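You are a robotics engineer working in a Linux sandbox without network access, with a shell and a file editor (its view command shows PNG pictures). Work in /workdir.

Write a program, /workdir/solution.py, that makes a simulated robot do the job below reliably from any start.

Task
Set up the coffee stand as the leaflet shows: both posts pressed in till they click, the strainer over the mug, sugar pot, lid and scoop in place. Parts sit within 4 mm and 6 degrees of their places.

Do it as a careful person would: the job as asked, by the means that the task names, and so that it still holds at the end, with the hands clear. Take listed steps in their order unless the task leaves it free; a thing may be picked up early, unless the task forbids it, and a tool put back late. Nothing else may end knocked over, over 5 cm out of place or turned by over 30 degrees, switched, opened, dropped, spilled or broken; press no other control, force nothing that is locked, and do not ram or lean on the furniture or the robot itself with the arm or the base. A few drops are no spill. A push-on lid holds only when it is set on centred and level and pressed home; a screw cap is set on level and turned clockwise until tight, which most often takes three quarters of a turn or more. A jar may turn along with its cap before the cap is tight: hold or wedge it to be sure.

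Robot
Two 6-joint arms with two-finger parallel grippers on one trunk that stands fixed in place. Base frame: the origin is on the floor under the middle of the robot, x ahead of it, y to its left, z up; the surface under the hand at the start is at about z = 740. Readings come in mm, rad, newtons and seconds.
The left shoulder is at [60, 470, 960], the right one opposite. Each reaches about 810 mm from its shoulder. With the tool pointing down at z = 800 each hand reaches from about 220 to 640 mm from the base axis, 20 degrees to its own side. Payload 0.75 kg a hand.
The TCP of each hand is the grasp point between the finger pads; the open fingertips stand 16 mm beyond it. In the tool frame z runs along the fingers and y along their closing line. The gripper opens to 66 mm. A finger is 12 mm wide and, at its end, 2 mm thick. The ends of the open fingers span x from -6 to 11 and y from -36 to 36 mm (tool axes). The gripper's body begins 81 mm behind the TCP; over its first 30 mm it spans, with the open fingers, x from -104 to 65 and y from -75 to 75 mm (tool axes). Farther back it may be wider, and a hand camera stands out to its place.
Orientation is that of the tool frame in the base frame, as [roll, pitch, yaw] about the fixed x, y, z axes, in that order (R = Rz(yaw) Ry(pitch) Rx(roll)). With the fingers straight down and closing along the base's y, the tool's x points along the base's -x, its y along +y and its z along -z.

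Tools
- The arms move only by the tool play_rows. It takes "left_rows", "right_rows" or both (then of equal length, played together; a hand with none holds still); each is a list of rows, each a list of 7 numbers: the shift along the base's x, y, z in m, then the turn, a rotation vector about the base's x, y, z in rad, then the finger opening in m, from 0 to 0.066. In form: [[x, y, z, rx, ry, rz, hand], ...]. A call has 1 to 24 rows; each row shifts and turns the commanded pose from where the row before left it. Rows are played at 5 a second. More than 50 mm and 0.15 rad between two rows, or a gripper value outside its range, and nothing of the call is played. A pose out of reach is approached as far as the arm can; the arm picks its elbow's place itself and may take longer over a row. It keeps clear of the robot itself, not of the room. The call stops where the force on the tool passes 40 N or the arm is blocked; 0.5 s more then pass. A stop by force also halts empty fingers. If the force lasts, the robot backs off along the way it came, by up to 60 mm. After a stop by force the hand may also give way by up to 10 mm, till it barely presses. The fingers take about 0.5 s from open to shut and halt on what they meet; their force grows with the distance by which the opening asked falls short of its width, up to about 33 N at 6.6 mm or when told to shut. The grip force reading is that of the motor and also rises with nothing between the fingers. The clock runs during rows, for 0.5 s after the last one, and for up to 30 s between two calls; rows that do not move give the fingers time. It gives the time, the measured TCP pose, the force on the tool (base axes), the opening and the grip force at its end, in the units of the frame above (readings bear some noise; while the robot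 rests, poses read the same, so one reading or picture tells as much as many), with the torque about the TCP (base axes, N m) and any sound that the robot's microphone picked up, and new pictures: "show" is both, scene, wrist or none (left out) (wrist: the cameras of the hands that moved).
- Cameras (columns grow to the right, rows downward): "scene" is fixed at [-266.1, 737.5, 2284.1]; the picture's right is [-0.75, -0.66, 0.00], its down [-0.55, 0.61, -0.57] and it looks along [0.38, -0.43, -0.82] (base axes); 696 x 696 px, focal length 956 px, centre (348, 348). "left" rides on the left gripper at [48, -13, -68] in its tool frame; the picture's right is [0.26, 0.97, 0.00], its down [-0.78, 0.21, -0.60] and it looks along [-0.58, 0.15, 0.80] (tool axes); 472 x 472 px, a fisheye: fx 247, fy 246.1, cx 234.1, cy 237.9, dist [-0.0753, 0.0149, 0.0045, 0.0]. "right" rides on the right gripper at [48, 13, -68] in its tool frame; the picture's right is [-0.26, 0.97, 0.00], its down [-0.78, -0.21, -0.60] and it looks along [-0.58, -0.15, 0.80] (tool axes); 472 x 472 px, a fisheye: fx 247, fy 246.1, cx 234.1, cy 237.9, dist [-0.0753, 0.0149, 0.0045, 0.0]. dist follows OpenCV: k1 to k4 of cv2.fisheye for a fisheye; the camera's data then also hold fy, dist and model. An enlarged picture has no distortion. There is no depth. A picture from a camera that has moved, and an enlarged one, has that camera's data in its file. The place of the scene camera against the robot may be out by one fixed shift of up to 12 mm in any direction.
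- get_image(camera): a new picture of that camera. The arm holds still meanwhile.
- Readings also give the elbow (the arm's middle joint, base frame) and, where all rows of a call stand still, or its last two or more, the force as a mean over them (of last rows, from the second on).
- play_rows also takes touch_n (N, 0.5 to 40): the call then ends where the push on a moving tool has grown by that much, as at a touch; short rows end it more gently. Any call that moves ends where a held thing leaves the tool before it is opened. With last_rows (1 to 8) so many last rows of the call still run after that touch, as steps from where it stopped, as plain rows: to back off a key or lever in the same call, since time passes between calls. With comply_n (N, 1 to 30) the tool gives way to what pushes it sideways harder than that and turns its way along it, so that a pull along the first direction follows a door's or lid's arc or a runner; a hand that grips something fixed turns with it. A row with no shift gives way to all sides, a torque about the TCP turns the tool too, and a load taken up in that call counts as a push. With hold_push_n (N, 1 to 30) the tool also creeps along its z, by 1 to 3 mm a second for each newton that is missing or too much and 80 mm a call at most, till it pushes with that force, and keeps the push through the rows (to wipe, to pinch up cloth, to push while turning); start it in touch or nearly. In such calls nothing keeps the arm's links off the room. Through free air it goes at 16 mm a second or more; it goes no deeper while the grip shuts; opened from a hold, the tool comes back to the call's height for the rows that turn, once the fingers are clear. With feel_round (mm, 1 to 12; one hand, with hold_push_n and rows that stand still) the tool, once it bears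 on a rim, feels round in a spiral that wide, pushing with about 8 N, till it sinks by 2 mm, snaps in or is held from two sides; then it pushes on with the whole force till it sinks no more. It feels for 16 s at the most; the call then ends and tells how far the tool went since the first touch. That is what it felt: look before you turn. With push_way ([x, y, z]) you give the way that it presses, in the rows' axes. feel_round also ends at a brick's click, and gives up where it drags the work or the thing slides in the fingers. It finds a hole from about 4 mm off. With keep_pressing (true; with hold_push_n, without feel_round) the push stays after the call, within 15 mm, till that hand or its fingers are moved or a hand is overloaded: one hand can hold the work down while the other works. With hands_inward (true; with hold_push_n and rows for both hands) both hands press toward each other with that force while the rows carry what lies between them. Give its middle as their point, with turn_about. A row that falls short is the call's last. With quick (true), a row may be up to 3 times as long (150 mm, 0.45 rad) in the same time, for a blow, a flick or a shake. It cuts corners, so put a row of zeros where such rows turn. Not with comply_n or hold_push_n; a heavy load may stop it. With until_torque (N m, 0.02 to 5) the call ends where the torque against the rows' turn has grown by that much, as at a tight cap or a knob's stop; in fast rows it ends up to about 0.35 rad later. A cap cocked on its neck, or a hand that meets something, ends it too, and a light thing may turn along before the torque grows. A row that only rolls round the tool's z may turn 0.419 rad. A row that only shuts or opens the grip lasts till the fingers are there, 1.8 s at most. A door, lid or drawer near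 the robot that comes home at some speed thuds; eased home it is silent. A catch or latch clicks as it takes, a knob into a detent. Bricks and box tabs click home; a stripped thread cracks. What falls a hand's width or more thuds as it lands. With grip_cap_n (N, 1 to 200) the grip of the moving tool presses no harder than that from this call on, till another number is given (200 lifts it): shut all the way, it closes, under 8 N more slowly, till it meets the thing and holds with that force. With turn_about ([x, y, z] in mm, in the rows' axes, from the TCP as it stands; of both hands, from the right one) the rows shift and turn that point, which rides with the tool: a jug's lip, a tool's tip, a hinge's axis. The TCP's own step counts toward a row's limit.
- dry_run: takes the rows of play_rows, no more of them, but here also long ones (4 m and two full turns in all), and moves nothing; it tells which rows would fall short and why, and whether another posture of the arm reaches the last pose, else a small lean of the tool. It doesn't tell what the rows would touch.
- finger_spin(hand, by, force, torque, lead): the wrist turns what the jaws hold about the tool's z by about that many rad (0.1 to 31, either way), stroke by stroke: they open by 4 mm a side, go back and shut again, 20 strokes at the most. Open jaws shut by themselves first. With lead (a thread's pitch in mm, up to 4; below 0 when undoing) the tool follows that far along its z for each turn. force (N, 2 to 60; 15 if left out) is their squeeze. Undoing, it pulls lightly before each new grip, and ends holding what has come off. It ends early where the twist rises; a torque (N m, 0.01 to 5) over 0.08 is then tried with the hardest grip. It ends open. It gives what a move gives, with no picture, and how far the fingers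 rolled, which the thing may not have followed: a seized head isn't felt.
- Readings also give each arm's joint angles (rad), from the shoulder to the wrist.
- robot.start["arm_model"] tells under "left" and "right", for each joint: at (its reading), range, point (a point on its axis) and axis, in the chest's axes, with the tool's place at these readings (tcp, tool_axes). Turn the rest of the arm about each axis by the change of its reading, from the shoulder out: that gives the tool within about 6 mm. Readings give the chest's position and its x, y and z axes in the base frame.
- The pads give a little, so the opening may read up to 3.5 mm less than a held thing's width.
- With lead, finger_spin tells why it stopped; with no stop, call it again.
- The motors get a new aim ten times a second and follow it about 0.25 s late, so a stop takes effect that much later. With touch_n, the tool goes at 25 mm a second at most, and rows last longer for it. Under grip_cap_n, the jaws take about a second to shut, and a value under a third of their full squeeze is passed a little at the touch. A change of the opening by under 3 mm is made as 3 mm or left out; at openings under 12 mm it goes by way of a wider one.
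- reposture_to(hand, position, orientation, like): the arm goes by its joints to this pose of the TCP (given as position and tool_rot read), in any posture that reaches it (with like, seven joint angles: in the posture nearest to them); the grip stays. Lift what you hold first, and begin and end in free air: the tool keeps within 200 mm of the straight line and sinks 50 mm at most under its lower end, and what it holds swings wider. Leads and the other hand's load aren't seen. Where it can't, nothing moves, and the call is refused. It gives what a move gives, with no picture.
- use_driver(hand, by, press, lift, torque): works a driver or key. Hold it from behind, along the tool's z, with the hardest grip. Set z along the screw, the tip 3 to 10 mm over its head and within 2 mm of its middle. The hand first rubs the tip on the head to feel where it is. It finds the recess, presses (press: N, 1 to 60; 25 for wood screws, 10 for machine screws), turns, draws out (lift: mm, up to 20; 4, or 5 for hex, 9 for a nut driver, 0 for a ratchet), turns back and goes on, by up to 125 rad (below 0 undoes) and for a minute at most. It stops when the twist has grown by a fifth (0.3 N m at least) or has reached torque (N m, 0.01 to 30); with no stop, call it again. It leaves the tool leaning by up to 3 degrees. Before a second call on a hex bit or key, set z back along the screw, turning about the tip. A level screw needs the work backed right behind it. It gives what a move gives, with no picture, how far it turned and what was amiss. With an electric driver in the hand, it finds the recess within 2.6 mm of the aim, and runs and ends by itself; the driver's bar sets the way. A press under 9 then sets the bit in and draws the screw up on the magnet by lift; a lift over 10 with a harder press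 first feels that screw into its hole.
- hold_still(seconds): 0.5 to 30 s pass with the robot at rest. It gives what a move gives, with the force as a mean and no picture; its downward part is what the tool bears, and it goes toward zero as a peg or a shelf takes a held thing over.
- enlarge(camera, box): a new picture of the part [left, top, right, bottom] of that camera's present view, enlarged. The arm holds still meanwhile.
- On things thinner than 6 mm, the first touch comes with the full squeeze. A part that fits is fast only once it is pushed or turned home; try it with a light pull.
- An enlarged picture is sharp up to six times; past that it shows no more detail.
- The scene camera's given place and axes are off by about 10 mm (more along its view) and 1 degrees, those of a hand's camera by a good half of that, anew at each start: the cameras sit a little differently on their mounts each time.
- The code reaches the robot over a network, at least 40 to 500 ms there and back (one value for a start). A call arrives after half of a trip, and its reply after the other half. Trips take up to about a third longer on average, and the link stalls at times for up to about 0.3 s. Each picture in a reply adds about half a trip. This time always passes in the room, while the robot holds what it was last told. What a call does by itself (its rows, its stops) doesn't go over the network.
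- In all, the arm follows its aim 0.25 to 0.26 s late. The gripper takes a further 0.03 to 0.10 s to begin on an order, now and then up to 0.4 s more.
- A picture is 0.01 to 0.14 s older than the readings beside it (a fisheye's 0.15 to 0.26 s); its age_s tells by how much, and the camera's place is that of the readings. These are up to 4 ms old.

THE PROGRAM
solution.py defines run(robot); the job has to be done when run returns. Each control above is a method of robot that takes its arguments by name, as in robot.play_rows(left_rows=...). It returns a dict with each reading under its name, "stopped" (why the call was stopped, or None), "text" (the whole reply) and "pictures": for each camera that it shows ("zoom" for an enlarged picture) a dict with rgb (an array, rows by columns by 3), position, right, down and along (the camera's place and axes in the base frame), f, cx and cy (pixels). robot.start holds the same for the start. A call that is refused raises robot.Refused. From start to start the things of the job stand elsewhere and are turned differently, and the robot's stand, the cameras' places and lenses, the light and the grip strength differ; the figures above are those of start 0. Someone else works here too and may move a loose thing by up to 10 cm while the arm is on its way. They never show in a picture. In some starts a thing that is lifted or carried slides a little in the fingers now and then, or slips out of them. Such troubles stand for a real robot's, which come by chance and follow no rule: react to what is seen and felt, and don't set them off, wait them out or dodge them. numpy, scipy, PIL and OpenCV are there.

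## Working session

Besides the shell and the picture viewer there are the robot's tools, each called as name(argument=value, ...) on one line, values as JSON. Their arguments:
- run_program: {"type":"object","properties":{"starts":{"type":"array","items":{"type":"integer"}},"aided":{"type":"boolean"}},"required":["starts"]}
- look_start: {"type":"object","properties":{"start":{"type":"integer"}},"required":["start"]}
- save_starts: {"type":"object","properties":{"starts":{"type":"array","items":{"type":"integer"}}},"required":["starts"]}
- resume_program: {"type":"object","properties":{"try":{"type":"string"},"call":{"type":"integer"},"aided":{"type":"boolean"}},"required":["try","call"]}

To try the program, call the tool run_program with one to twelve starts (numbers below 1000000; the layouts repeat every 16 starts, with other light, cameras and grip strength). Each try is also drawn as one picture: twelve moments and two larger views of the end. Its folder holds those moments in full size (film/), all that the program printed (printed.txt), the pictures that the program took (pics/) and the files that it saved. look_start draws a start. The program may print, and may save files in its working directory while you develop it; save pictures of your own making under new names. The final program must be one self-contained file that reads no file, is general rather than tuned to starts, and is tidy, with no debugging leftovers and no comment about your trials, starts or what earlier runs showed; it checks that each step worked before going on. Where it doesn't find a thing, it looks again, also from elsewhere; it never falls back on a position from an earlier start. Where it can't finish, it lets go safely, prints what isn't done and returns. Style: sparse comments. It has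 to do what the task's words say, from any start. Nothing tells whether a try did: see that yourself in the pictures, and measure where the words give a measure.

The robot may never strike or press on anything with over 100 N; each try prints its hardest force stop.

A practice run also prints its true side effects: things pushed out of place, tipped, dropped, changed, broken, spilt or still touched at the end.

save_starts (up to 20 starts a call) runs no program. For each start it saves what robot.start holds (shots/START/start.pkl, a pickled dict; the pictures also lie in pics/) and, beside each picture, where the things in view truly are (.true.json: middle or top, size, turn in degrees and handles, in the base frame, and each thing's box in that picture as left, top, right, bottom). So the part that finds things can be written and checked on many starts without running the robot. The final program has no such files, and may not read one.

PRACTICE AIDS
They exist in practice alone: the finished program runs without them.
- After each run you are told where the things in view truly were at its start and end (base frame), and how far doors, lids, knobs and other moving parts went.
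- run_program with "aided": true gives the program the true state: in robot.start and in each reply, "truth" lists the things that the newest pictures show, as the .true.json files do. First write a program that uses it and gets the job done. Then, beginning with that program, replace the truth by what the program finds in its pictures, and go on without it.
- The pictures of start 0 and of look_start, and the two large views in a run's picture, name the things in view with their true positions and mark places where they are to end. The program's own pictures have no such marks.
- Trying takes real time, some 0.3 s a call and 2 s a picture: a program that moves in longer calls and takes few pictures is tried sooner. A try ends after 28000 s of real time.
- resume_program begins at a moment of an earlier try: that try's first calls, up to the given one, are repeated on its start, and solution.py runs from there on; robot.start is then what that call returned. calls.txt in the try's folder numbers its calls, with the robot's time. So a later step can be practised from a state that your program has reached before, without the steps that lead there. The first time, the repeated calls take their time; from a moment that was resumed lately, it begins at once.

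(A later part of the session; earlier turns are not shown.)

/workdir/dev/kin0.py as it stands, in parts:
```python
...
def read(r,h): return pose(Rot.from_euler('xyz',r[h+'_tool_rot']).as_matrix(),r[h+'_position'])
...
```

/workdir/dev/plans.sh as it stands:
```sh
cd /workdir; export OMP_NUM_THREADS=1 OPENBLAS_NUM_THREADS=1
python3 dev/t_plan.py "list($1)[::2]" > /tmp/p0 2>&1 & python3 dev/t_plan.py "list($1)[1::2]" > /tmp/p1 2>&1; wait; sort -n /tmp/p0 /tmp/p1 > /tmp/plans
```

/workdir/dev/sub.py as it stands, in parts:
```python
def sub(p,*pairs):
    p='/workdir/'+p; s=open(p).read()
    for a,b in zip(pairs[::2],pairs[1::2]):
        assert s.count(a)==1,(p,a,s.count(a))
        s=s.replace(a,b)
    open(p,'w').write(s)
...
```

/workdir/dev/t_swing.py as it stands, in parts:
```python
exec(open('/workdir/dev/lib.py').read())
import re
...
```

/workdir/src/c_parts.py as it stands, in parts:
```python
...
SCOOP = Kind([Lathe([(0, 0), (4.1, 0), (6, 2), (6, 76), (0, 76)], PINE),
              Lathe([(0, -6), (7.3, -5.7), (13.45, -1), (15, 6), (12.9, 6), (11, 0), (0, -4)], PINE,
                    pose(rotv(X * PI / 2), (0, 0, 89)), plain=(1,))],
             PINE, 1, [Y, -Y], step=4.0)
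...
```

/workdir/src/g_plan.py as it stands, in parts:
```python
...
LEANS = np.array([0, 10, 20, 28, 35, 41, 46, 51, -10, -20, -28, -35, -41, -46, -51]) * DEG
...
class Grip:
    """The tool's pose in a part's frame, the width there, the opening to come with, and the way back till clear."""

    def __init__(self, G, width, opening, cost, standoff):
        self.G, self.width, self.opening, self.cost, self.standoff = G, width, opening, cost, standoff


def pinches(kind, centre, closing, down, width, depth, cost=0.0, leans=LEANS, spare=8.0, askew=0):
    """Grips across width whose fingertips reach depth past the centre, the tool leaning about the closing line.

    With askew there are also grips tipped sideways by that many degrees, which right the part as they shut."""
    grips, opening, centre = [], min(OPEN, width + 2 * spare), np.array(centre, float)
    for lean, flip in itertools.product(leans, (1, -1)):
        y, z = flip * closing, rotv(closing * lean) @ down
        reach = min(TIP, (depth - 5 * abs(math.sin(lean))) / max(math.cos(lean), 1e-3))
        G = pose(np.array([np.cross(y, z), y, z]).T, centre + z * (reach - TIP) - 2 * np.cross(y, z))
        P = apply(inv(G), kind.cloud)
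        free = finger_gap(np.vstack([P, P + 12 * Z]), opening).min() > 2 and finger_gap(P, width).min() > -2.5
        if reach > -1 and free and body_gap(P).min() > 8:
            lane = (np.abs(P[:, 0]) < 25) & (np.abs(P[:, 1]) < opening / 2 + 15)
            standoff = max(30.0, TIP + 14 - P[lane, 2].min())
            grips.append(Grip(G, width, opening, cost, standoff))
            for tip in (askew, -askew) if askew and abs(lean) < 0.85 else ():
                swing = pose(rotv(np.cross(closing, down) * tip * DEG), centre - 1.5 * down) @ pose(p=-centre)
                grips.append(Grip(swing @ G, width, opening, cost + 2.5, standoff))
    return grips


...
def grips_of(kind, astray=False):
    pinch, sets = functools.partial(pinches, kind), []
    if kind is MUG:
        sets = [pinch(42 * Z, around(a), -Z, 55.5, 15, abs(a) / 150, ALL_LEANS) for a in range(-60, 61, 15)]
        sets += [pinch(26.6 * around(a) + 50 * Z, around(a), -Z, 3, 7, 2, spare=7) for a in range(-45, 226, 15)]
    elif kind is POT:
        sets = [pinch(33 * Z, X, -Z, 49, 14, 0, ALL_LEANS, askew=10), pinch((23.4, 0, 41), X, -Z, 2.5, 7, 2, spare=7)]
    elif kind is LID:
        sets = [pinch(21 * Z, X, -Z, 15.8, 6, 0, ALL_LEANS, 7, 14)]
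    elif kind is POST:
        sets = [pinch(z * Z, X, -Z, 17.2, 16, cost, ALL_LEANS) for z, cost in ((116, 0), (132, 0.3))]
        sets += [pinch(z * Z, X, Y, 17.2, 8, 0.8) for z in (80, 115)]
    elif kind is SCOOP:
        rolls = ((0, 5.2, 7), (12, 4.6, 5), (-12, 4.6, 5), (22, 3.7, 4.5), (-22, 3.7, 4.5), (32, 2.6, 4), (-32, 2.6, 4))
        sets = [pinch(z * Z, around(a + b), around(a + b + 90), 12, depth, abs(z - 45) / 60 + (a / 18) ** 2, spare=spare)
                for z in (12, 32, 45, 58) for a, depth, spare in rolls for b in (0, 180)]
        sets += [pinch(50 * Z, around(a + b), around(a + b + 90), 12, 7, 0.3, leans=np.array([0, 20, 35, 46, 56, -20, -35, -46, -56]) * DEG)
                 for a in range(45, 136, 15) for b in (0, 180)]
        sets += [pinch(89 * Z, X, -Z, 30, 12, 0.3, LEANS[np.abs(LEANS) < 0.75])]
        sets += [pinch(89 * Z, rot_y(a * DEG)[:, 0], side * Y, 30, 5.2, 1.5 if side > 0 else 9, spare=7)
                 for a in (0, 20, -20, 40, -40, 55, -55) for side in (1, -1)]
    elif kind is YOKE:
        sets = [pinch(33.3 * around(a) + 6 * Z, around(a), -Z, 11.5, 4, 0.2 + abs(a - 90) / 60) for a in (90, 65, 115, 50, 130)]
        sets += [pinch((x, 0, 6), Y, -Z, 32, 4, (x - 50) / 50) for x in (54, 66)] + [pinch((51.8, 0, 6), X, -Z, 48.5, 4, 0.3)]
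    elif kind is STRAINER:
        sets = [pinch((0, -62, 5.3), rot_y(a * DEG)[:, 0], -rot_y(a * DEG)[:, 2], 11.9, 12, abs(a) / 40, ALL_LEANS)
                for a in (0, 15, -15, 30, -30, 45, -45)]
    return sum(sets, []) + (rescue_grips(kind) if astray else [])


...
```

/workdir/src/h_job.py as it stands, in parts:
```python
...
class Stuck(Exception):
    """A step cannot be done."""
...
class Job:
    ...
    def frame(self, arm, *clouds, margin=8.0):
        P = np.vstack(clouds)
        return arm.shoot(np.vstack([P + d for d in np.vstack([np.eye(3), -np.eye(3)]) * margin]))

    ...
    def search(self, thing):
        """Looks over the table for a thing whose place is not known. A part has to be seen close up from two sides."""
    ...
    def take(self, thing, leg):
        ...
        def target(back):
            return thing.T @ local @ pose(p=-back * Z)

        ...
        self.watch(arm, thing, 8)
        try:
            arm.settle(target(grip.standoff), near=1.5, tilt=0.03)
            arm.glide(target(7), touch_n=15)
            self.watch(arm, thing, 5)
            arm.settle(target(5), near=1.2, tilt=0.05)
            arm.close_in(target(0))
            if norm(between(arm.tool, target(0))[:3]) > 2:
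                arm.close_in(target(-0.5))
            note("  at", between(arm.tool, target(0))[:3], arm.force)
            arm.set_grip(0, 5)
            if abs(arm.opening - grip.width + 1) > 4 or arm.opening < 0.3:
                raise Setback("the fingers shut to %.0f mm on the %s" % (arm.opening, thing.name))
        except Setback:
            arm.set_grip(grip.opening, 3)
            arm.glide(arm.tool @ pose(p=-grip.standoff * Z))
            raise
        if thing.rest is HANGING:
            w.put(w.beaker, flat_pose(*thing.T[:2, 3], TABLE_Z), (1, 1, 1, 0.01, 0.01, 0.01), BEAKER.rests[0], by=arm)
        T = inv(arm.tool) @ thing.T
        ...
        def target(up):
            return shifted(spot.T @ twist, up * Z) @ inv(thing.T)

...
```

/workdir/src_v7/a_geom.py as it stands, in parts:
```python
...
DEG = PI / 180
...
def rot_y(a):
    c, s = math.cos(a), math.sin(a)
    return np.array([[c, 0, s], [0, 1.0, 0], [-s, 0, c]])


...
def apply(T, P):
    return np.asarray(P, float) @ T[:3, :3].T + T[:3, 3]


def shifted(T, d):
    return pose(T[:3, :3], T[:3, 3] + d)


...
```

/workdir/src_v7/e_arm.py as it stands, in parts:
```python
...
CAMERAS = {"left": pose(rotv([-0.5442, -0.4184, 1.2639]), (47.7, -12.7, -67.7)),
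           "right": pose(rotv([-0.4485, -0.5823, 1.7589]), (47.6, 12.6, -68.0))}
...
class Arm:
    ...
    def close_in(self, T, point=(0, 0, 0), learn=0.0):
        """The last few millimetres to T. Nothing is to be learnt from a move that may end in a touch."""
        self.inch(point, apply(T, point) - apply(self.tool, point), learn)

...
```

```bash
cd /workdir && for r in runs/01[2-4]_start* runs/01[89]_start*; do [ -f $r/log.txt ] || continue; python3 - $r <<'E'
import sys,re,collections
r=sys.argv[1]; cur=None; out=[]; held=False; ent=collections.OrderedDict(); step=None
for l in open(r+'/log.txt'):
    m=re.search(r'PLAN (\w+) (\w+) cost([\d.]+) w([\d.]+) gc([\d.]+) lean(\d+)>(\d+) to (\w+)',l)
    if m: cur=m
    if 'grip 0 ->' in l and cur: out.append([cur[1],cur[2][0],cur[4],cur[5],cur[6],cur[7],cur[8],0])
    if ' entry ' in l and out: out[-1][-1]+=1
print(r[5:], ' | '.join(f'{o[1]} w{o[2]} gc{o[3]} {o[4]}>{o[5]} {o[6]} e{o[7]}' for o in out if o[0]=='scoop'), '   OTHER:', ' '.join(f'{o[0]}{o[7]}' for o in out if o[0]!='scoop' and o[7]>1))
E
done
```

```text
012_start16 l w12 gc0.4 30>30 None e0 | l w12 gc0.7 42>49 base e4    OTHER: pot10
012_start26 l w12 gc0.4 37>55 base e1    OTHER: 
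012_start27 l w12 gc0.4 37>55 base e1    OTHER: 
012_start31 l w12 gc0.7 30>30 None e0 | r w12 gc0.0 20>70 base e10 | r w12 gc0.0 35>55 base e1    OTHER: post_b4 strainer2
013_start1 l w12 gc0.7 16>16 None e0 | l w12 gc0.0 35>55 base e1    OTHER: post_b2 strainer2
013_start2 l w12 gc3.7 33>33 None e0 | r w12 gc0.0 41>49 base e1 | r w30 gc0.3 10>10 base e2    OTHER: mug2 yoke2
013_start3 l w12 gc1.5 24>24 None e0 | r w12 gc0.2 20>70 base e1    OTHER: post_b2
013_start4 r w12 gc0.0 0>0 None e0 | r w12 gc0.0 41>49 base e1    OTHER: strainer2
014_start12 l w30 gc2.5 35>55 base e0 | l w12 gc1.5 25>24 None e0 | r w12 gc1.0 27>37 None e0 | l w12 gc1.5 22>22 None e0 | l w12 gc0.2 35>55 base e1    OTHER: 
014_start3 l w12 gc1.5 22>22 None e0 | r w12 gc0.2 20>70 base e2 | r w12 gc0.0 20>71 base e0    OTHER: 
014_start5 l w12 gc3.4 33>33 None e0 | l w12 gc0.7 37>55 base e1 | r w30 gc1.5 52>52 base e1    OTHER: post_b2 post_a2
014_start8 l w12 gc0.4 23>23 None e0 | r w12 gc0.2 41>49 base e1    OTHER: 
018_start48 l w12 gc0.4 30>30 None e0 | l w12 gc0.7 42>49 base e2    OTHER: 
018_start53 l w12 gc0.7 16>16 None e0 | l w12 gc0.7 37>55 base e1 | r w30 gc1.5 52>52 base e1    OTHER: 
018_start54 l w12 gc0.0 28>62 block e1 | l w30 gc1.5 43>43 base e1 | l w12 gc0.3 34>34 base e1    OTHER: pot4 yoke9
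018_start55 l w12 gc1.5 22>22 None e0 | l w12 gc0.7 37>55 base e1    OTHER: pot2 strainer2 yoke4 yoke16 yoke13 yoke2
018_start57 l w12 gc0.2 20>20 None e0 | r w30 gc1.5 28>62 base e1    OTHER: mug2
018_start58 l w12 gc0.4 37>55 base e7    OTHER: post_a2 yoke2
018_start59 l w12 gc0.4 37>55 base e1    OTHER: 
018_start61 l w30 gc2.5 46>66 base e1 | l w30 gc0.3 41>41 base e1    OTHER: post_a2 strainer2
019_start65 l w12 gc0.7 16>16 None e0 | l w12 gc0.0 35>55 base e1    OTHER: 
019_start66 l w12 gc3.7 33>33 None e0 | r w30 gc2.5 35>58 base e2    OTHER: 
019_start67 l w12 gc1.5 24>24 None e0 | r w12 gc0.2 20>70 base e3 | r w12 gc0.0 20>70 base e0    OTHER: mug2 yoke3
019_start68 r w12 gc0.0 0>0 None e0 | r w12 gc0.0 41>49 base e1    OTHER: pot2 yoke2
019_start70 l w12 gc0.0 28>62 block e5 | l w30 gc0.3 28>35 base e2 | l w30 gc0.3 36>35 base e1    OTHER: pot4 yoke2
019_start71 l w12 gc1.5 22>22 None e0 | l w12 gc0.7 37>55 base e1    OTHER: 
019_start72 l w12 gc1.7 29>70 base e2 | r w30 gc0.3 10>10 base e2    OTHER: yoke2
019_start74 l w12 gc0.4 37>55 base e2    OTHER: 
019_start76 l w12 gc0.0 28>62 block e1 | l w12 gc0.3 34>34 base e1    OTHER: post_a3
019_start77 l w30 gc2.5 46>66 base e0 | l w12 gc1.0 37>37 None e0 | l w30 gc2.5 35>57 base e0 | l w30 gc2.5 35>57 base e1 | l w30 gc0.3 40>41 base e36    OTHER: mug7 lid2 post_a7
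019_start78 l w30 gc2.5 41>60 base e0 | l w12 gc0.2 35>55 base e1 | l w30 gc0.3 10>10 base e2    OTHER: yoke2
019_start79 l w12 gc0.7 30>30 None e0 | r w12 gc0.0 20>70 base e2    OTHER: 
```

```bash
cd /workdir && export OMP_NUM_THREADS=1 OPENBLAS_NUM_THREADS=1 && cp /tmp/plans /tmp/plans_old; python3 - <<'E'
exec(open('dev/sub.py').read())
sub('src/g_plan.py','''        sets += [pinch(89 * Z, X, -Z, 30, 12, 0.3, LEANS[np.abs(LEANS) < 0.75])]
''','''        sets += [pinch(89 * Z, X, -Z, 30, 12, 0.3, LEANS[np.abs(LEANS) < 0.75])]
        for grip in sets[-1]:
            bowl_hides_foot = abs(apply(grip.G, CAMERAS["left"][:3, 3])[1]) < 40
            grip.cost += 4 * bowl_hides_foot
''')
exec(open('dev/lib.py').read())
for g in grips_of(SCOOP):
    if g.width==30 and g.cost in(0.3,4.3): print(g.cost, apply(g.G,CAMERAS['left'][:3,3]).round(), round(math.acos(-g.G[2,2])/DEG))
E
time sh dev/plans.sh "range(16)"; grep -i scoop /tmp/plans | cut -c1-260
```

```text
0.3 [-13.  46. 161.] 0
0.3 [ 13. -46. 161.] 0
4.3 [-13.  32. 168.] 10
0.3 [ 13. -58. 152.] 10
4.3 [-13.  18. 173.] 20
0.3 [ 13. -68. 142.] 20
4.3 [-13.   6. 175.] 28
0.3 [ 13. -75. 132.] 28
4.3 [-13.  -4. 175.] 35
0.3 [ 13. -79. 122.] 35
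4.3 [-13. -13. 173.] 41
0.3 [ 13. -82. 113.] 41
0.3 [-13.  58. 152.] 10
4.3 [ 13. -32. 168.] 10
0.3 [-13.  68. 142.] 20
4.3 [ 13. -18. 173.] 20
0.3 [-13.  75. 132.] 28
4.3 [ 13.  -6. 175.] 28
0.3 [-13.  79. 122.] 35
4.3 [ 13.   4. 175.] 35
0.3 [-13.  82. 113.] 41
4.3 [ 13.  13. 173.] 41
real	1m2.391s
user	1m4.226s
sys	0m19.682s
```

```bash
cd /workdir && cut -c1-330 /tmp/plans; cat dev/t_plan.py
```

```text
                                                                                                                                          ~~~^^~~~~~~~~~~~~~~~~~~
                                                                                                                                          ~~~^^~~~~~~~~~~~~~~~~~~
                                ~~~^^^
                                ~~~^^^
         ~~~~~~^^
         ~~~~~~^^
         ~~~~~~~~~~^^^^^
         ~~~~~~~~~~^^^^^
    (self.place if held else self.pick)(thing, leg)
    (self.place if held else self.pick)(thing, leg)
    for s in eval(sys.argv[1]): dry(s)
    for s in eval(sys.argv[1]): dry(s)
    s.txt+=f' {leg.arm.side[0].upper()}{math.acos(-A[2,2])/DEG:.0f}'+(f'>{math.acos(-B[2,2])/DEG:.0f}' if abs(A[2,2]-B[2,2])>.02 else '')+'*'*(leg.grip.cost>1.4)+'!'*(leg.gap<2.5)
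    s.txt+=f' {leg.arm.side[0].upper()}{math.acos(-A[2,2])/DEG:.0f}'+(f'>{math.acos(-B[2,2])/DEG:.0f}' if abs(A[2,2]-B[2,2])>.02 else '')+'*'*(leg.grip.cost>1.4)+'!'*(leg.gap<2.5)
    self.carry(thing, [thing.goal])
    self.carry(thing, [thing.goal])
    self.finish(thing)
    self.finish(thing)
    try: Job.finish(s,t)
    try: Job.finish(s,t)
    try: j.work()
    try: j.work()
    ~~~~~~~~~~^^^^^^^^^^^^^^^^^^^^^
    ~~~~~~~~~~^^^^^^^^^^^^^^^^^^^^^
    ~~~~~~~~~~~^^^^^^^
    ~~~~~~~~~~~^^^^^^^
    ~~~~~~~~~~~~~~~~~~~~~~~~~~~~~~~~~~~^^^^^^^^^^^^
    ~~~~~~~~~~~~~~~~~~~~~~~~~~~~~~~~~~~^^^^^^^^^^^^
  File "/workdir/dev/t_plan.py", line 29, in pick
  File "/workdir/dev/t_plan.py", line 29, in pick
  File "/workdir/dev/t_plan.py", line 45, in finish
  File "/workdir/dev/t_plan.py", line 45, in finish
  File "/workdir/dev/t_plan.py", line 50, in dry
  File "/workdir/dev/t_plan.py", line 50, in dry
  File "/workdir/dev/t_plan.py", line 54, in <module>
  File "/workdir/dev/t_plan.py", line 54, in <module>
  File "/workdir/src/h_job.py", line 424, in carry
  File "/workdir/src/h_job.py", line 424, in carry
  File "/workdir/src/h_job.py", line 518, in finish
  File "/workdir/src/h_job.py", line 518, in finish
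  File "/workdir/src/h_job.py", line 552, in work
  File "/workdir/src/h_job.py", line 552, in work
0 9s 10  mug:1.5 L35 | pot:0.4 R28 | lid:0.1 R10 | scoo:7.3 L30t L35>62* | postb:0.0 L10 | posta:0.1 L10 | yoke:0.5 L26>20 | stra:0.3 R10 |
Traceback (most recent call last):
Traceback (most recent call last):
TypeError: can't multiply sequence by non-int of type 'numpy.bool'
TypeError: can't multiply sequence by non-int of type 'numpy.bool'
1 9s 7  mug:0.1 R10 | pot:0.3 R20 | lid:1.2 L35 | scoo:5.3 L12t L35>55 | postb:0.1 L10 | posta:0.0 L0 | yoke:0.1 L10 | stra:0.1 R10 |
3 6s 22  mug:1.0 R28 | pot:0.0 R0 | lid:5.9 R37*! | scoo:8.8 L22*t R20>70 | postb:0.2 L20 | posta:0.1 L10 | yoke:0.5 L19 | stra:5.6 R10be R46 |
5 30s 23  mug:1.2 L35 | pot:0.2 R20 | lid:0.2 R20 | scoo:15.7 L16!t L37>55ba R52* | postb:2.0 L46 | posta:0.4 L28 | yoke:1.3 L36 | stra:1.4 R43 |
7 3s 18  mug:1.6 R41 | pot:0.3 L20 | lid:1.3 R35 | scoo:7.4 L22*t L37>55 | postb:0.4 L28 | posta:0.0 L10 | yoke:0.4 L5 | stra:6.1 R46yo L41 |
9 4s 12  mug:0.8 R28 | pot:0.6 R28 | lid:0.6 R35 | scoo:8.0 L28>62ba L44 | posta:0.8 L35 | postb:0.1 L10 | yoke:0.3 L20 | stra:0.5 R18 |
11 2s 17  mug:0.0 L0 | pot:5.3 R20*t L0 | lid:3.2 R20t L0 | scoo:2.4 L37>55 | posta:0.1 L10 | postb:0.0 L10 | yoke:0.2 L10 | stra:5.8 R10be L48 |
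exec(open('/workdir/dev/lib.py').read())
def random_world(s):
    rng=np.random.default_rng(s); w=World(mkarms(0)); U=rng.uniform; dy=U(-50,170) if rng.random()<.6 else U(-50,30)
    def drop(t,x,y,yaw,rest=None,far=735,gap=12):
        for _ in range(3000):
            T=flat_pose(U(*x),U(*y)+dy,0,U(*yaw)*DEG)@(t.kind.rests[0] if rest is None else rest); T=shifted(T,(T[:3,3]-apply(T,t.kind.mid))*[1,1,0]*(t is w.scoop)); P=apply(T,t.kind.cloud)
            if min(norm(apply(T,t.kind.mid)[:2]-a.shoulder[:2]) for a in w.arms)<far and P[:,0].min()>215 and all(cKDTree(o.cloud[:,:2]).query(P[:,:2])[0].min()>gap for o in w.known()): return w.put(t,T)
        raise Exception
    drop(w.leaflet,(870,920),(-30,30),(-8,8),far=2000); drop(w.block,(550,660),(250,330),(74,110)); drop(w.rest,(420,480),(250,310),(85,95))
    drop(w.strainer,(515,670),(-260,-160),(-55,20),pose(p=(0,0,820)),far=680); w.put(w.beaker,flat_pose(*w.strainer.T[:2,3],740)); w.strainer.depth=60
    drop(w.base,(330,600),(-40,80),(0,360),far=680)
    for t in (w.mug,w.pot,w.lid): drop(t,(290,705),(-470,90),(0,360))
    drop(w.scoop,(400,735),(-110,380),(0,360)); T=w.rest.T; w.rest.T=None
    drop(w.yoke,(300,450) if rng.random()<.85 else (300,650),(0,300),(0,360)); w.rest.T=T
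    if cKDTree(w.rest.cloud[:,:2]).query(w.yoke.cloud[:,:2])[0].min()<2: w.yoke.T[2,3]+=12
    for p,x in ((w.post_a,0),(w.post_b,60)): w.put(p,w.block.T@flat_pose(x,0,8),support=w.block); p.depth=14
    return w
def known_world(s):
    w=seen_world(s)
    for t in w.things:
        if t.name in('base','mug','pot','lid','scoop','block'): t.rest=t.kind.rests[0]; t.level()
    for p in (w.post_a,w.post_b): w.put(p,p.T,support=w.block)
    return w
class Dry(Job):
    def __init__(s,w): s.world,s.arms,s.txt,s.total,s.shunned,s.troubles,s.cur=w,w.arms,'',0,[],{},None
    def pick(s,t,leg):
        w=s.world; A,B=leg.pick,leg.drop; nm=t.name[:4]+t.name[5:6]*(t.kind is POST)
        if s.cur is not t: s.txt+=f" {nm}:{leg.cost:.1f}"; s.total+=leg.cost; s.cur=t
        s.txt+=f' {leg.arm.side[0].upper()}{math.acos(-A[2,2])/DEG:.0f}'+(f'>{math.acos(-B[2,2])/DEG:.0f}' if abs(A[2,2]-B[2,2])>.02 else '')+'*'*(leg.grip.cost>1.4)+'!'*(leg.gap<2.5)
        s.hold(t,leg)
    def hold(s,t,leg):
        arm=leg.arm; arm.q=arm.solve(shifted(leg.pick,30*Z)); s.world.put(t,inv(leg.pick)@t.T,holder=arm); arm.held=t; t.grip=leg.grip; t.depth=0
    def place(s,t,leg):
        w=s.world; sp=leg.spot; arm=leg.arm
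        if isinstance(sp,Stroke):
            s.txt+=f' RAKE{np.round(sp.pull[:2]).tolist()}'; arm.q=arm.solve(shifted(leg.drop,sp.pull+30*Z)); th=sp.support; w.put(th,shifted(th.T,sp.pull-10*unit(sp.pull)),rest=th.rest); return
        s.txt+=(sp.support.name[:2] if sp.support and sp is not t.goal else '' if sp.support else 't'+'f'*(sp.rest is None))
        arm.held=None; w.put(t,sp.T,rest=sp.rest,support=sp.support); t.depth=sp.depth; t.fast=sp.clicks; t.astray=not sp.support and sp.rest is None
    def press_again(s,p):
        if not find_route(s.world,s.world.room(p),p,[p.goal],[],(),pin_grips()+grips_of(POST)): raise NoRoute('no press')
        p.fast=True; s.txt+=' P'
    def survey(s): pass
    def inspect(s): raise StopIteration
    def finish(s,t):
        try: Job.finish(s,t)
        except Stuck: s.txt+=f' FAIL-{t.name}'; s.world.put(t,t.goal.T,support=t.goal.support); t.fast=t.goal.clicks
        s.txt+=' |'; s.cur=None
def dry(s):
    w=known_world(s) if s<16 else random_world(s); j=Dry(w); t=time.time()
    try: j.work()
    except StopIteration: pass
    print(s,f'{time.time()-t:.0f}s {j.total:.0f}',j.txt,flush=True)
if __name__=='__main__':
  for s in eval(sys.argv[1]): dry(s)
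```

```bash
cd /workdir && export OMP_NUM_THREADS=1 OPENBLAS_NUM_THREADS=1 && python3 - <<'E'
exec(open('dev/sub.py').read())
sub('src/g_plan.py','''            bowl_hides_foot = abs(apply(grip.G, CAMERAS["left"][:3, 3])[1]) < 40
            grip.cost += 4 * bowl_hides_foot
''','''            if abs(apply(grip.G, CAMERAS["left"][:3, 3])[1]) < 40:  # the bowl would hide the foot from the camera
                grip.cost += 4
''')
E
time sh dev/plans.sh "range(16)"; cut -c1-260 /tmp/plans;  cut -c1-260 /tmp/plans_old | grep -o "^[0-9]* \|scoo:[^|]*" | paste - -
```

```text
0 13s 10  mug:1.5 L35 | pot:0.4 R28 | lid:0.1 R10 | scoo:7.3 L30t L35>62* | postb:0.0 L10 | posta:0.1 L10 | yoke:0.5 L26>20 | stra:0.3 R10 |
1 14s 7  mug:0.1 R10 | pot:0.3 R20 | lid:1.2 L35 | scoo:5.3 L12t L35>55 | postb:0.1 L10 | posta:0.0 L0 | yoke:0.1 L10 | stra:0.1 R10 |
2 28s 19  mug:0.9 L28 | pot:0.1 R10 | lid:0.1 R10 | scoo:14.4 L32*t R37>55ba R10 | posta:0.2 L20 | postb:0.2 L20 | yoke:0.2 L5 | stra:2.5 R45 |
3 19s 22  mug:1.0 R28 | pot:0.0 R0 | lid:5.9 R37*! | scoo:8.8 L22*t R20>70 | postb:0.2 L20 | posta:0.1 L10 | yoke:0.5 L19 | stra:5.6 R10be R46 |
4 9s 19  mug:6.6 R35*t L28 | pot:0.5 R28 | lid:0.5 R28 | scoo:4.2 R0t R41>49 | posta:0.7 L35 | postb:0.2 L20 | yoke:0.4 L20 | stra:5.4 R0be L46 |
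5 78s 23  mug:1.2 L35 | pot:0.2 R20 | lid:0.2 R20 | scoo:15.7 L16!t L37>55ba R52* | postb:2.0 L46 | posta:0.4 L28 | yoke:1.3 L36 | stra:1.4 R43 |
6 16s 15  mug:1.5 R41 | pot:1.6 L41 | lid:1.4 L41 | scoo:6.6 L28>62bl L35 | posta:0.7 L35 | postb:0.4 L28 | yoke:1.2 L28>35 | stra:2.0 R31 |
7 3s 18  mug:1.6 R41 | pot:0.3 L20 | lid:1.3 R35 | scoo:7.4 L22*t L37>55 | postb:0.4 L28 | posta:0.0 L10 | yoke:0.4 L5 | stra:6.1 R46yo L41 |
8 48s 26  mug:0.2 R20 | pot:2.2 R35 | lid:0.1 R10 | posta:7.5 L62 RAKE[-68.0, 68.0]bl scoo:8.4 L24*t R30>62 | postb:1.8 L46 | posta:0.4 L28 | yoke:0.9 L35>28 | stra:4.5 R0be R38 |
9 4s 12  mug:0.8 R28 | pot:0.6 R28 | lid:0.6 R35 | scoo:8.0 L28>62ba L44 | posta:0.8 L35 | postb:0.1 L10 | yoke:0.3 L20 | stra:0.5 R18 |
10 1s 10  mug:0.2 L10 | pot:0.4 L28 | lid:3.4 R0t L28 | scoo:2.6 L37>55 | posta:0.2 L20 | postb:0.0 L10 | yoke:0.4 L14>20 | stra:2.9 L40 |
11 2s 17  mug:0.0 L0 | pot:5.3 R20*t L0 | lid:3.2 R20t L0 | scoo:2.4 L37>55 | posta:0.1 L10 | postb:0.0 L10 | yoke:0.2 L10 | stra:5.8 R10be L48 |
12 9s 22  mug:0.2 R10 | pot:0.0 R10 | lid:0.1 R10 | posta:0.2 L20bl scoo:14.6 L35>55*ba R0 | postb:3.5 L62 | posta:0.5 L28 | yoke:1.1 L35 | stra:1.5 R38 |
13 12s 36  mug:1.1 L35 | pot:3.4 R10t L20 | lid:3.4 R0t L20 | scoo:22.2 L28>74*bl L0bl L41 | postb:0.3 L20 | posta:0.1 L10 | yoke:0.5 L19 | stra:4.6 R35be L35 |
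14 5s 22  mug:2.3 L46 | pot:0.0 L10 | lid:3.1 R0t L10 | scoo:14.3 L41>60*ba L10 | postb:0.0 L10 | posta:0.1 L10 | yoke:0.3 L20 | stra:1.6 R38 |
15 10s 15  mug:1.3 R41 | pot:0.1 R10 | lid:0.1 R10 | scoo:6.7 L30t R20>70 | posta:0.2 L20 | postb:0.2 L20 | yoke:0.9 L35 | stra:5.9 R48yo L10 |
0 	scoo:7.3 L30t L35>62* 
1 	scoo:5.3 L12t L35>55 
2 	scoo:13.7 L32*t R35>57* 
3 	scoo:8.8 L22*t R20>70 
4 	scoo:4.2 R0t R41>49 
5 	scoo:15.7 L16!t L37>55ba R52* 
6 	scoo:6.6 L28>62bl L35 
7 	scoo:7.4 L22*t L37>55 
8 	scoo:8.4 L24*t R30>62 
9 	scoo:6.5 L41>68* 
10 	scoo:2.6 L37>55 
11 	scoo:2.4 L37>55 
12 	scoo:8.1 L35>55*ba R0 
13 	scoo:15.6 L28>74*bl L0bl L41 
14 	scoo:7.8 L41>60*ba L10 
15 	scoo:6.7 L30t R20>70 
real	2m23.447s
user	1m55.896s
sys	2m27.901s
```

```bash
cd /workdir && for r in 014_start12 018_start61 019_start66 019_start77 019_start78 018_start57; do echo == $r; awk '/PLAN scoop.*w30 gc[12].5/{p=1;n=0} p&&/ at |grip |see scoop\*|SETBACK|STOP|TEXT|PLAN scoop/{print substr($0,1,175); n++} n>7{p=0}' runs/$r/log.txt; done; cat src/e_arm.py | sed -n 95,265p
```

```text
== 014_start12
 203.6 #108 PLAN scoop left cost8.1 w30 gc2.5 lean35>55 to base[355.7 -63.5 748. ] [2.1s]
 237.0 #119   at [ 0.9 -0.2 -0. ] [-7.4  3.1  0.7]
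 238.9 #120   grip 0 -> 16.7 f[-5.7  2.2  0.9] [0.0s]
 262.6 #135   grip 33.2 -> 32.7 f[ 1.4 -1.1  0.3] [0.0s]
 266.3 #137 PLAN scoop left cost8.2 w30 gc2.5 lean35>55 to base[355.7 -63.5 748. ] [1.9s]
 286.5 #147   at [-0.1 -0.  -0.1] [-10.8   2.3   2.8]
 288.4 #148   grip 0 -> 27.2 f[-6.2  1.6  3. ] [0.0s]
 291.0 #150    see scoop* p150 True q0.98 c154 d[-0.9 -2.4  0.7][-0.9  0.8 -1.4] err[-1.5  1.5 -0.3] true[688.0, 220.0, 769.0] yaw-147/-146 tilt90/91
 291.0 #150 PLAN scoop left cost4.1 w30 gc0.0 lean36>55 to base[355.3 -63.3 748. ] [2.5s]
 298.9 #151 STOP play_rows stopped in row 17 (left hand): the held thing left the tool; the commanded pose is now the measured one
 298.9 #151 TEXT heard: thud
 298.9 #151 SETBACK the scoop is not where it was
== 018_start61
 321.1 #167 PLAN scoop left cost12.2 w30 gc2.5 lean46>66 to base[597.1 275.4 750.2] [4.0s]
 340.9 #175   at [-0.7  0.  -1.2] [-8.9 -0.9  4.5]
 342.8 #176   grip 0 -> 27.2 f[-7.5 -0.9  4.5] [0.0s]
 345.1 #178    see scoop* p178 False q0.79 c120 d[0. 0. 0.][0. 0. 0.] err[-1.8 -1.5 -0.9] true[734.0, 434.0, 772.0] yaw-167/-173 tilt91/90
 345.1 #178    see scoop* p178 True q0.80 c120 d[10.7  0.7  3.1][-1.6  2.8  5.6] err[ 3.9 -1.7  1.3] true[734.0, 434.0, 772.0] yaw-167/-164 tilt91/91
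 345.1 #178 PLAN scoop left cost7.3 w30 gc0.0 lean47>63 to base[597.7 274.9 750. ] [2.1s]
 358.6 #181    see scoop* p181 True q0.96 c70 d[ 4.6  4.5 -0.4][ 2.1 -2.4 -2.6] err[ 1.3 -2.9 -3.2] true[597.0, 282.0, 863.0] yaw160/160 tilt3/3
 358.6 #182    see scoop* p182 True q0.97 c135 d[-0.  0.  0.][ 0.  -0.1 -0.2] err[ 2.5 -3.4 -1.3] true[597.0, 282.0, 863.0] yaw160/160 tilt3/3
== 019_start66
 301.8 #148 PLAN scoop right cost4.2 w30 gc2.5 lean35>58 to base[411.7 -32.3 748.2] [2.5s]
 328.9 #159   at [ 0.5 -0.3 -0.8] [-1.9 -2.   2.1]
 331.0 #160   grip 0 -> 27.0 f[-1.3 -1.1  1.7] [0.0s]
 333.7 #162    see scoop* p162 True q0.97 c153 d[-0.5 -0.6 -0.1][-0.5  0.1  0.3] err[-0.  -3.5 -0.1] true[321.0, -130.0, 770.0] yaw91/90 tilt90/90
 333.7 #162 PLAN scoop right cost1.0 w30 gc0.0 lean36>57 to base[411.6 -32.2 748.3] [0.0s]
 343.4 #165    see scoop* p165 True q0.90 c114 d[ 0. -0. -0.][-0.1 -0.1 -0. ] err[ 0.5 -4.4  1.2] true[411.0, -27.0, 860.0] yaw-129/-130 tilt1/0
 343.4 #166    see scoop* p166 True q0.88 c145 d[ 0.  0. -0.][-0. -0.  0.] err[ 0.4 -4.3  0.9] true[411.0, -27.0, 860.0] yaw-129/-130 tilt1/0
 347.3 #168    see scoop* p168 True q0.82 c135 d[ 0.  0. -0.][-0.  -0.1 -0. ] err[ 0.2 -5.1  0.3] true[413.0, -26.0, 828.0] yaw-129/-130 tilt0/0
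== 019_start77
 414.9 #217 PLAN scoop left cost12.3 w30 gc2.5 lean46>66 to base[597.8 275.2 750. ] [4.0s]
 437.0 #226   at [ 0.5 -0.6 -1.1] [-8.7 -1.   4.2]
 439.4 #227   grip 0 -> 0.0 f[-2.  -0.   2.6] [0.0s]
 441.1 #228   grip 44 -> 44.1 f[-1.2 -0.1  1.6] [0.0s]
 443.5 #229 SETBACK the fingers shut to 0 mm on the scoop
 443.5 #229 PLAN scoop left cost15.3 w30 gc2.5 lean46>66 to base[598.6 274.7 749.9] [1.9s]
 448.3 #233 SETBACK the scoop lies elsewhere
 448.3 #233 PLAN scoop none [3.5s]
 448.3 #233 PLAN scoop left cost13.9 w12 gc3.2 lean37>37 to None[395.  296.9 746. ] [1.2s]
 448.3 #233 PLAN scoop left cost17.7 w12 gc3.2 lean37>37 to None[420.  296.9 746. ] [5.5s]
 448.3 #233 PLAN scoop none [3.7s]
 448.3 #233 PLAN scoop none [1.0s]
 448.3 #233 PLAN scoop none [4.0s]
 630.8 #301 PLAN scoop left cost10.4 w30 gc2.5 lean35>57 to base[599.3 274.7 750. ] [3.5s]
 655.9 #312   at [-0.7 -0.2  0.3] [-2.8  2.3  3.4]
 658.0 #313   grip 0 -> 27.1 f[-0.9  0.3  6.2] [0.0s]
 659.6 #314 STOP play_rows stopped in row 3 (left hand): the held thing left the tool; the commanded pose is now the measured one
 659.6 #314 SETBACK the scoop is not where it was
 661.7 #315   grip 44 -> 44.1 f[ 4.3 -4.2 -0.8] [0.0s]
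 678.2 #322 PLAN scoop left cost10.4 w30 gc2.5 lean35>57 to base[599.4 275.  749.9] [9.7s]
 716.4 #332   at [-0.3 -1.  -0. ] [-2.4  1.6  1.8]
 718.5 #333   grip 0 -> 27.1 f[-0.7  0.2  3.7] [0.0s]
 721.0 #335    see scoop* p335 True q0.96 c173 d[-4.5  0.4 -4.3][-1.8 -0.7  2.8] err[ 3.2 -1.6 -0.5] true[415.0, 288.0, 772.0] yaw-2/-1 tilt88/88
 721.0 #335 PLAN scoop left cost7.5 w30 gc0.0 lean35>55 to base[599.4 275.  750. ] [4.0s]
 734.9 #338    see scoop* p338 True q0.93 c86 d[ 0.   0.2 -0. ][ 0.1 -0.  -0.2] err[ 2.8 -1.5  2.1] true[597.0, 277.0, 854.0] yaw163/163 tilt2/2
 734.9 #339    see scoop* p339 True q0.95 c65 d[0.  0.1 0. ][ 0. -0. -0.] err[ 3.  -1.9  1.5] true[597.0, 277.0, 854.0] yaw163/163 tilt2/2
 747.3 #345    see scoop* p345 True q0.89 c53 d[0.1 0.  0. ][-0.  -0.1  0.1] err[ 2.7 -1.7  0. ] true[597.0, 278.0, 822.0] yaw162/162 tilt1/0
== 019_start78
 257.1 #139 PLAN scoop left cost7.7 w30 gc2.5 lean41>60 to base[538.5 168.7 748.1] [3.6s]
 277.5 #148   at [-0.2 -1.5 -0.4] [-10.6  -1.7   3.3]
 279.4 #149   grip 0 -> 25.7 f[-8.7 -1.4  3.9] [0.0s]
 281.1 #150 STOP play_rows stopped in row 3 (left hand): the held thing left the tool; the commanded pose is now the measured one
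 281.1 #150 SETBACK the scoop is not where it was
 282.6 #151   grip 44 -> 43.7 f[-1.7 -0.6  0.4] [0.0s]
 297.9 #158 PLAN scoop none [4.4s]
 297.9 #158 PLAN scoop left cost6.1 w12 gc1.5 lean24>24 to None[318.1 295.  746. ] [0.9s]
 297.9 #158 PLAN scoop left cost7.8 w30 gc2.5 lean35>71 to base[538.7 168.7 747.9] [1.7s]
 336.0 #169   at [-1.1  0.4 -0.5] [-6.2  0.5  0.5]
 337.9 #170   grip 0 -> 16.7 f[-2.8  0.4  1. ] [0.0s]
 361.6 #186   grip 33.2 -> 33.5 f[-3.2  1.5 -1.3] [0.0s]
 365.3 #188 PLAN scoop left cost7.8 w30 gc2.5 lean35>71 to base[538.6 168.8 747.9] [1.4s]
 374.7 #194 SETBACK the scoop lies elsewhere
 374.7 #194 PLAN scoop none [2.1s]
 374.7 #194 PLAN scoop none [0.8s]
 374.7 #194 PLAN scoop none [2.0s]
 374.7 #194 PLAN scoop none [2.2s]
 374.7 #194 PLAN scoop none [9.2s]
 423.1 #209   at [-0.6 -0.6  1.5] [-7.6 -0.7  2. ]
== 018_start57
 242.8 #123 PLAN scoop left cost5.7 w30 gc2.5 lean35>71 to base[585.4  -0.1 748.1] [5.0s]
 261.9 #129 SETBACK the scoop lies elsewhere
 261.9 #129 PLAN scoop left cost6.5 w12 gc0.2 lean20>20 to None[269. 140. 746.] [6.5s]
 287.0 #138   at [-0.  -0.5  0. ] [-4.5  4.4  2.4]
 289.0 #139   grip 0 -> 10.5 f[-4.5  4.5  2.2] [0.0s]
 291.4 #141    see scoop* p141 True q0.98 c101 d[0.3 0.  0.4][ 0.1 -0.2  0.1] err[ 6.2  3.2 -0.1] true[485.0, 98.0, 771.0] yaw79/80 tilt90/90
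 291.4 #141 PLAN scoop left cost6.0 w12 gc0.0 lean20>20 to None[269. 140. 746.] [2.3s]
 302.0 #145    see scoop* p145 True q0.99 c104 d[-0.1 -0.1  0. ][ 0.1 -0.1  0.1] err[ 7.   1.1 -0.2] true[287.0, 93.0, 799.0] yaw-150/-150 tilt90/90
 312.4 #150 PLAN scoop right cost2.9 w30 gc1.5 lean28>62 to base[584.9   0.3 747.7] [0.2s]
 342.4 #165   at [0.8 1.2 1.1] [-5.  -7.4  2.3]
 344.4 #166   grip 0 -> 28.1 f[-3.6 -5.1  2.1] [0.0s]
 346.7 #168    see scoop* p168 True q1.00 c145 d[1.2 1.6 0.2][-0.5  1.3 -1.3] err[ 7.1  0.5 -0. ] true[287.0, 94.0, 771.0] yaw-151/-153 tilt90/90
 346.7 #168 PLAN scoop right cost1.2 w30 gc0.0 lean28>62 to base[584.8   0.2 747.7] [0.0s]
 358.1 #171    see scoop* p171 True q0.94 c112 d[-0.   0.  -0.1][0.  0.  0.3] err[8.  3.  0.1] true[578.0, -3.0, 859.0] yaw-13/-13 tilt0/0
 358.1 #172    see scoop* p172 True q0.93 c121 d[-0. -0. -0.][-0.   0.   0.1] err[7.  3.8 0.4] true[578.0, -3.0, 859.0] yaw-13/-12 tilt0/0
 361.6 #174    see scoop* p174 True q0.92 c100 d[ 0.   0.1 -0. ][0. 0. 0.] err[6.4 4.  0.5] true[579.0, -5.0, 827.0] yaw-13/-13 tilt1/0
    def note(self, reply):
        side = self.side
        self.read = pose(Rotation.from_euler("xyz", reply[side + "_tool_rot"]).as_matrix(), reply[side + "_position"])
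        self.q = self.inverse(nudged(self.read, self.bias))
        if np.isnan(self.q).any():
            self.q = np.delete(reply[side + "_joint angles"], 2)
        self.opening = max(0.0, float(reply[side + "_opening"]))
        self.force = np.array(reply.get(side + "_mean force", reply[side + "_contact_force"]), float)  # dbg
        if self.held and self.held.kind is POST and any(sound in str(reply.get("heard")) for sound in ("snap", "click")):
            self.held.fast = True
        return reply

    def call(self, tool, **arguments):
        try:
            return getattr(self.robot, tool)(**arguments)
        except self.robot.Refused as refusal:
            raise Setback("the %s arm refused: %s" % (self.side, refusal)) from refusal

    def lag(self, q):
        """How far the aim leads a joint at rest under gravity, and the width of its friction to either side."""
        upper, fore, out = math.sin(q[1] + CRANK), math.sin(q[1] + q[2]), self.forward(np.r_[0, q[1:]])[0, 2]
        sag = [0, 2 - 17.5 * upper - 16.5 * fore - 1.6 * out, -1.5 - 3 * fore - 4.6 * out,
               8 * math.sin(q[3]) * math.sin(q[4]), -1 - 2 * out, 0]
        return np.array(sag) / 1000, np.array([2.3, 5.2 + 10.5 * upper + 7.7 * fore, 5.3, 2, 2.5, 2]) / 1000

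    def lead(self, q, way):
        sag, friction = self.lag(q)
        up, down = self.trim
        return sag + way * friction + ((1 + way) * up + (1 - way) * down) / 2

    def set_aim(self, q):
        self.aim, self.command = q.copy(), self.forward(q)

    def row(self, T):
        """The row that takes the commanded pose to T."""
        step = np.round(between(self.command, T) / METRES, 4)
        self.command = nudged(self.command, step * METRES)
        return [*step, self.grip / 1000]

    def send(self, aims, rest=0, **options):
        """Plays the aims, one to a row, and then some still rows."""
        if not np.isfinite(aims).all():
            raise Setback("the %s arm cannot reach that far" % self.side)
        rows = []
        for aim in aims:
            count, steps = 0, [np.full(6, np.inf)]
            while max(max(norm(s[:3]) / 49, norm(s[3:]) / 0.148) for s in steps) > 1:
                count += 1
                poses = [self.forward(q) for q in np.linspace(self.aim, aim, count + 1)]
                steps = [between(A, B) for A, B in zip(poses, poses[1:])]
            rows += [self.row(T) for T in poses[1:]]
            self.aim = aim
        rows += [[0, 0, 0, 0, 0, 0, self.grip / 1000]] * rest
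        for first in range(0, len(rows), 24):
            reply = self.note(self.call("play_rows", **{self.side + "_rows": rows[first:first + 24]}, **options))
            stopped = reply["stopped"] or "out of reach" * ("out of reach" in reply["text"])
            if stopped:
                self.set_aim(self.q)
            if self.held and ("left the tool" in stopped or self.opening < 0.4 * self.width):
                raise Lost(self.held)
            if stopped:
                return stopped
        return None

    def head(self, dq):
        """Notes which way each joint turns last."""
        self.way = np.where(np.abs(dq) > 0.0005, np.sign(dq), self.way)

    def follow(self, path, speed=40.0, rest=0, **options):
        """Goes along the joint path, easing in and out, with sag and friction made up for."""
        path = np.array([self.q] + list(path))
        if not np.isfinite(path).all():
            raise Setback("the %s arm cannot reach that far" % self.side)
        poses = [self.forward(q) for q in path]
        steps = [between(A, B) for A, B in zip(poses, poses[1:])]
        length = np.r_[0, np.cumsum([max(norm(s[:3]), 320 * norm(s[3:]), 1e-6) for s in steps])]
        count = math.ceil(length[-1] / speed)
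        pace = np.minimum(1, 0.4 * np.minimum(np.arange(1, count + 3), np.arange(count + 2, 0, -1))) if count > 1 else [1]
        marks = np.r_[0, np.cumsum(pace)] / np.sum(pace) * length[-1]
        points = np.array([np.interp(marks, length, joint) for joint in path.T]).T
        aims = []
        for last, q in zip(points, points[1:]):
            self.head(q - last)
            aims.append(q + self.lead(q, self.way))
        return self.send(aims, rest, **options)

    def learn(self, goal, rate):
        """Trims the lead by what a move in free air fell short."""
        share = np.where(np.outer([1, -1], self.way) < 0, [0.6, 0.6, 0.9, 1, 1, 1], 1)
        self.trim += share * np.clip(goal - self.q, -0.025, 0.025) * rate

    def go(self, path, speed=40.0, rest=2, **options):
        stopped = self.follow(path, speed, rest, **options)
        if stopped:
            raise Setback("the %s arm stopped: %s" % (self.side, stopped))
        self.learn(path[-1], 0.5 if rest > 1 else 0)

    def line(self, T, start=None, step=15.0):
        """Joints along the straight way to T."""
        start = self.tool if start is None else start
        d = between(start, T)
        count = math.ceil(max(norm(d[:3]) / step, norm(d[3:]) / 0.08, 1))
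        return self.solve(np.array([nudged(start, d * k / count) for k in range(1, count + 1)]))

    def glide(self, T, speed=12.0, rest=3, **options):
        path = self.line(T)
        if not within(path).all():
            raise Setback("the %s arm cannot reach that far" % self.side)
        self.go(path, speed, rest, **options)

    def inch(self, point, move, learn=0.7):
        """Shifts a point, given in the tool frame, by a short way. The wrist's joints stick, so they stay as they are."""
        dq = np.r_[np.linalg.solve(self.jacobian(self.q, apply(self.tool, point))[:3, :3], move), 0, 0, 0]
        goal = self.q + dq
        self.head(dq)
        if not self.send(np.linspace(self.q, goal, math.ceil(norm(move) / 3) + 1) + self.lead(goal, self.way), 3):
            self.learn(goal, learn)

    def settle(self, T, point=(0, 0, 0), near=0.7, tilt=0.015):
        """Brings the tool to T, and then the point, given in the tool frame, closer still."""
        for _ in range(3):
            miss = between(self.tool, T)
            if norm(miss[:3]) > 7 or norm(miss[3:]) > tilt:
                self.glide(T)
        for _ in range(3):
            miss = apply(T, point) - apply(self.tool, point)
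            if norm(miss * [1, 1, 0.5]) > near:
                self.inch(point, miss)

    def close_in(self, T, point=(0, 0, 0), learn=0.0):
        """The last few millimetres to T. Nothing is to be learnt from a move that may end in a touch."""
        self.inch(point, apply(T, point) - apply(self.tool, point), learn)

    def relax(self):
        """Takes the strain out of the joints, so that the hand stays where it is when it lets go."""
        self.send([self.q + self.lead(self.q, np.zeros(6))], 1)

    def press(self, T, point, force, rows=4, rest=2):
        """Aims past T by as much as the joints give when the point pushes with that force."""
        q = self.solve(T)
        give = self.jacobian(q, apply(T, point))[:3].T @ force / SPRINGS
        return self.send(np.linspace(self.aim, q + give + self.lead(q, np.sign(give)), rows + 1)[1:], rest)

    def resync(self, q):
        """Goes to q by its joints, which also makes the aim known exactly."""
        T = self.forward(q)
        self.note(self.call("reposture_to", hand=self.side, position=list(T[:3, 3]), like=list(np.insert(q, 2, 0)),
                            orientation=list(Rotation.from_matrix(T[:3, :3]).as_euler("xyz"))))
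        self.set_aim(q)

    def set_grip(self, opening, rest=2, **options):
        self.grip = float(np.clip(opening, 0, OPEN))
        return self.send([], rest, **options)

    def shoot(self, points=None):
        """An enlarged picture that takes in the points, or a wide one."""
        low, high = (95, 45), (375, 285)
        if points is not None:
            C = apply(inv(self.tool @ self.camera), points)
            C[:, 2] = np.maximum(C[:, 2], 0.35 * np.linalg.norm(C, axis=1))
            uv = cv2.fisheye.distortPoints((C[:, :2] / C[:, 2:])[None], *FISHEYE)[0]
            low = np.clip(uv.min(0), [85, 30], [330, 300])
            high = np.clip(uv.max(0), low + 60, [390, 360])
        picture = self.call("enlarge", camera=self.side, box=[int(v) for v in (*low, *high)])["pictures"]["zoom"]
        T = camera_of(picture) @ inv(self.lens)
        self.q, self.bias = self.inverse(T), between(self.read, T)
        return View(picture, self)


def within(q, margin=0.0):
    return ((q > LOW + margin) & (q < HIGH - margin)).all(-1)
```

```bash
cd /workdir && export OMP_NUM_THREADS=1 OPENBLAS_NUM_THREADS=1 && python3 - <<'E'
exec(open('dev/sub.py').read())
sub('src/g_plan.py','''        sets += [pinch(89 * Z, rot_y(a * DEG)[:, 0], side * Y, 30, 5.2, 1.5 if side > 0 else 9, spare=7)
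                 for a in (0, 20, -20, 40, -40, 55, -55) for side in (1, -1)]
''','''        sets += [pinch(89 * Z, rot_y(a * DEG)[:, 0], side * Y, 30, 5.2, cost, spare=7, dip=dip)
                 for a in (0, 20, -20, 40, -40, 55, -55) for side, cost, dip in ((1, 1.5, 0), (-1, 6, 3))]
''',
'''    """The tool's pose in a part's frame, the width there, the opening to come with, and the way back till clear."""

    def __init__(self, G, width, opening, cost, standoff):
        self.G, self.width, self.opening, self.cost, self.standoff = G, width, opening, cost, standoff
''','''    """The tool's pose in a part's frame, the width there, the opening to come with, and the way back till clear.

    With dip the hand aims that much lower, so that the fingertips rest on the table."""

    def __init__(self, G, width, opening, cost, standoff, dip=0):
        self.G, self.width, self.opening, self.cost, self.standoff, self.dip = G, width, opening, cost, standoff, dip
''','spare=8.0, askew=0):','spare=8.0, askew=0, dip=0):',
'grips.append(Grip(G, width, opening, cost, standoff))','grips.append(Grip(G, width, opening, cost, standoff, dip))')
sub('src/h_job.py','''                arm.close_in(target(-0.5))
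''','''                arm.close_in(target(-0.5))
            if grip.dip:
                arm.close_in(shifted(target(0), -grip.dip * Z))
''')
E
cat > dev/only_scoop.py <<'E'
_steps = Job.steps
def _only(self):
    for t, g in _steps(self):
        if t is self.world.scoop:
            yield t, g
            return
Job.steps = _only
def _stop(self): raise Stuck('end')
Job.inspect = _stop
_take = Job.take
def _t(self, thing, leg):
    _take(self, thing, leg)
    if leg.grip.dip: self.frame(leg.arm, apply(thing.pose, [(0,0,70),(20,0,89),(-20,0,89),(0,0,108)]))
Job.take = _t
_run2 = run
def run(robot):
    import io
    with contextlib.redirect_stdout(io.StringIO()): _run2(robot)
MAXCALLS = 300
E
sh dev/mk.sh dev/only_scoop.py
```

```text
(no output)
```

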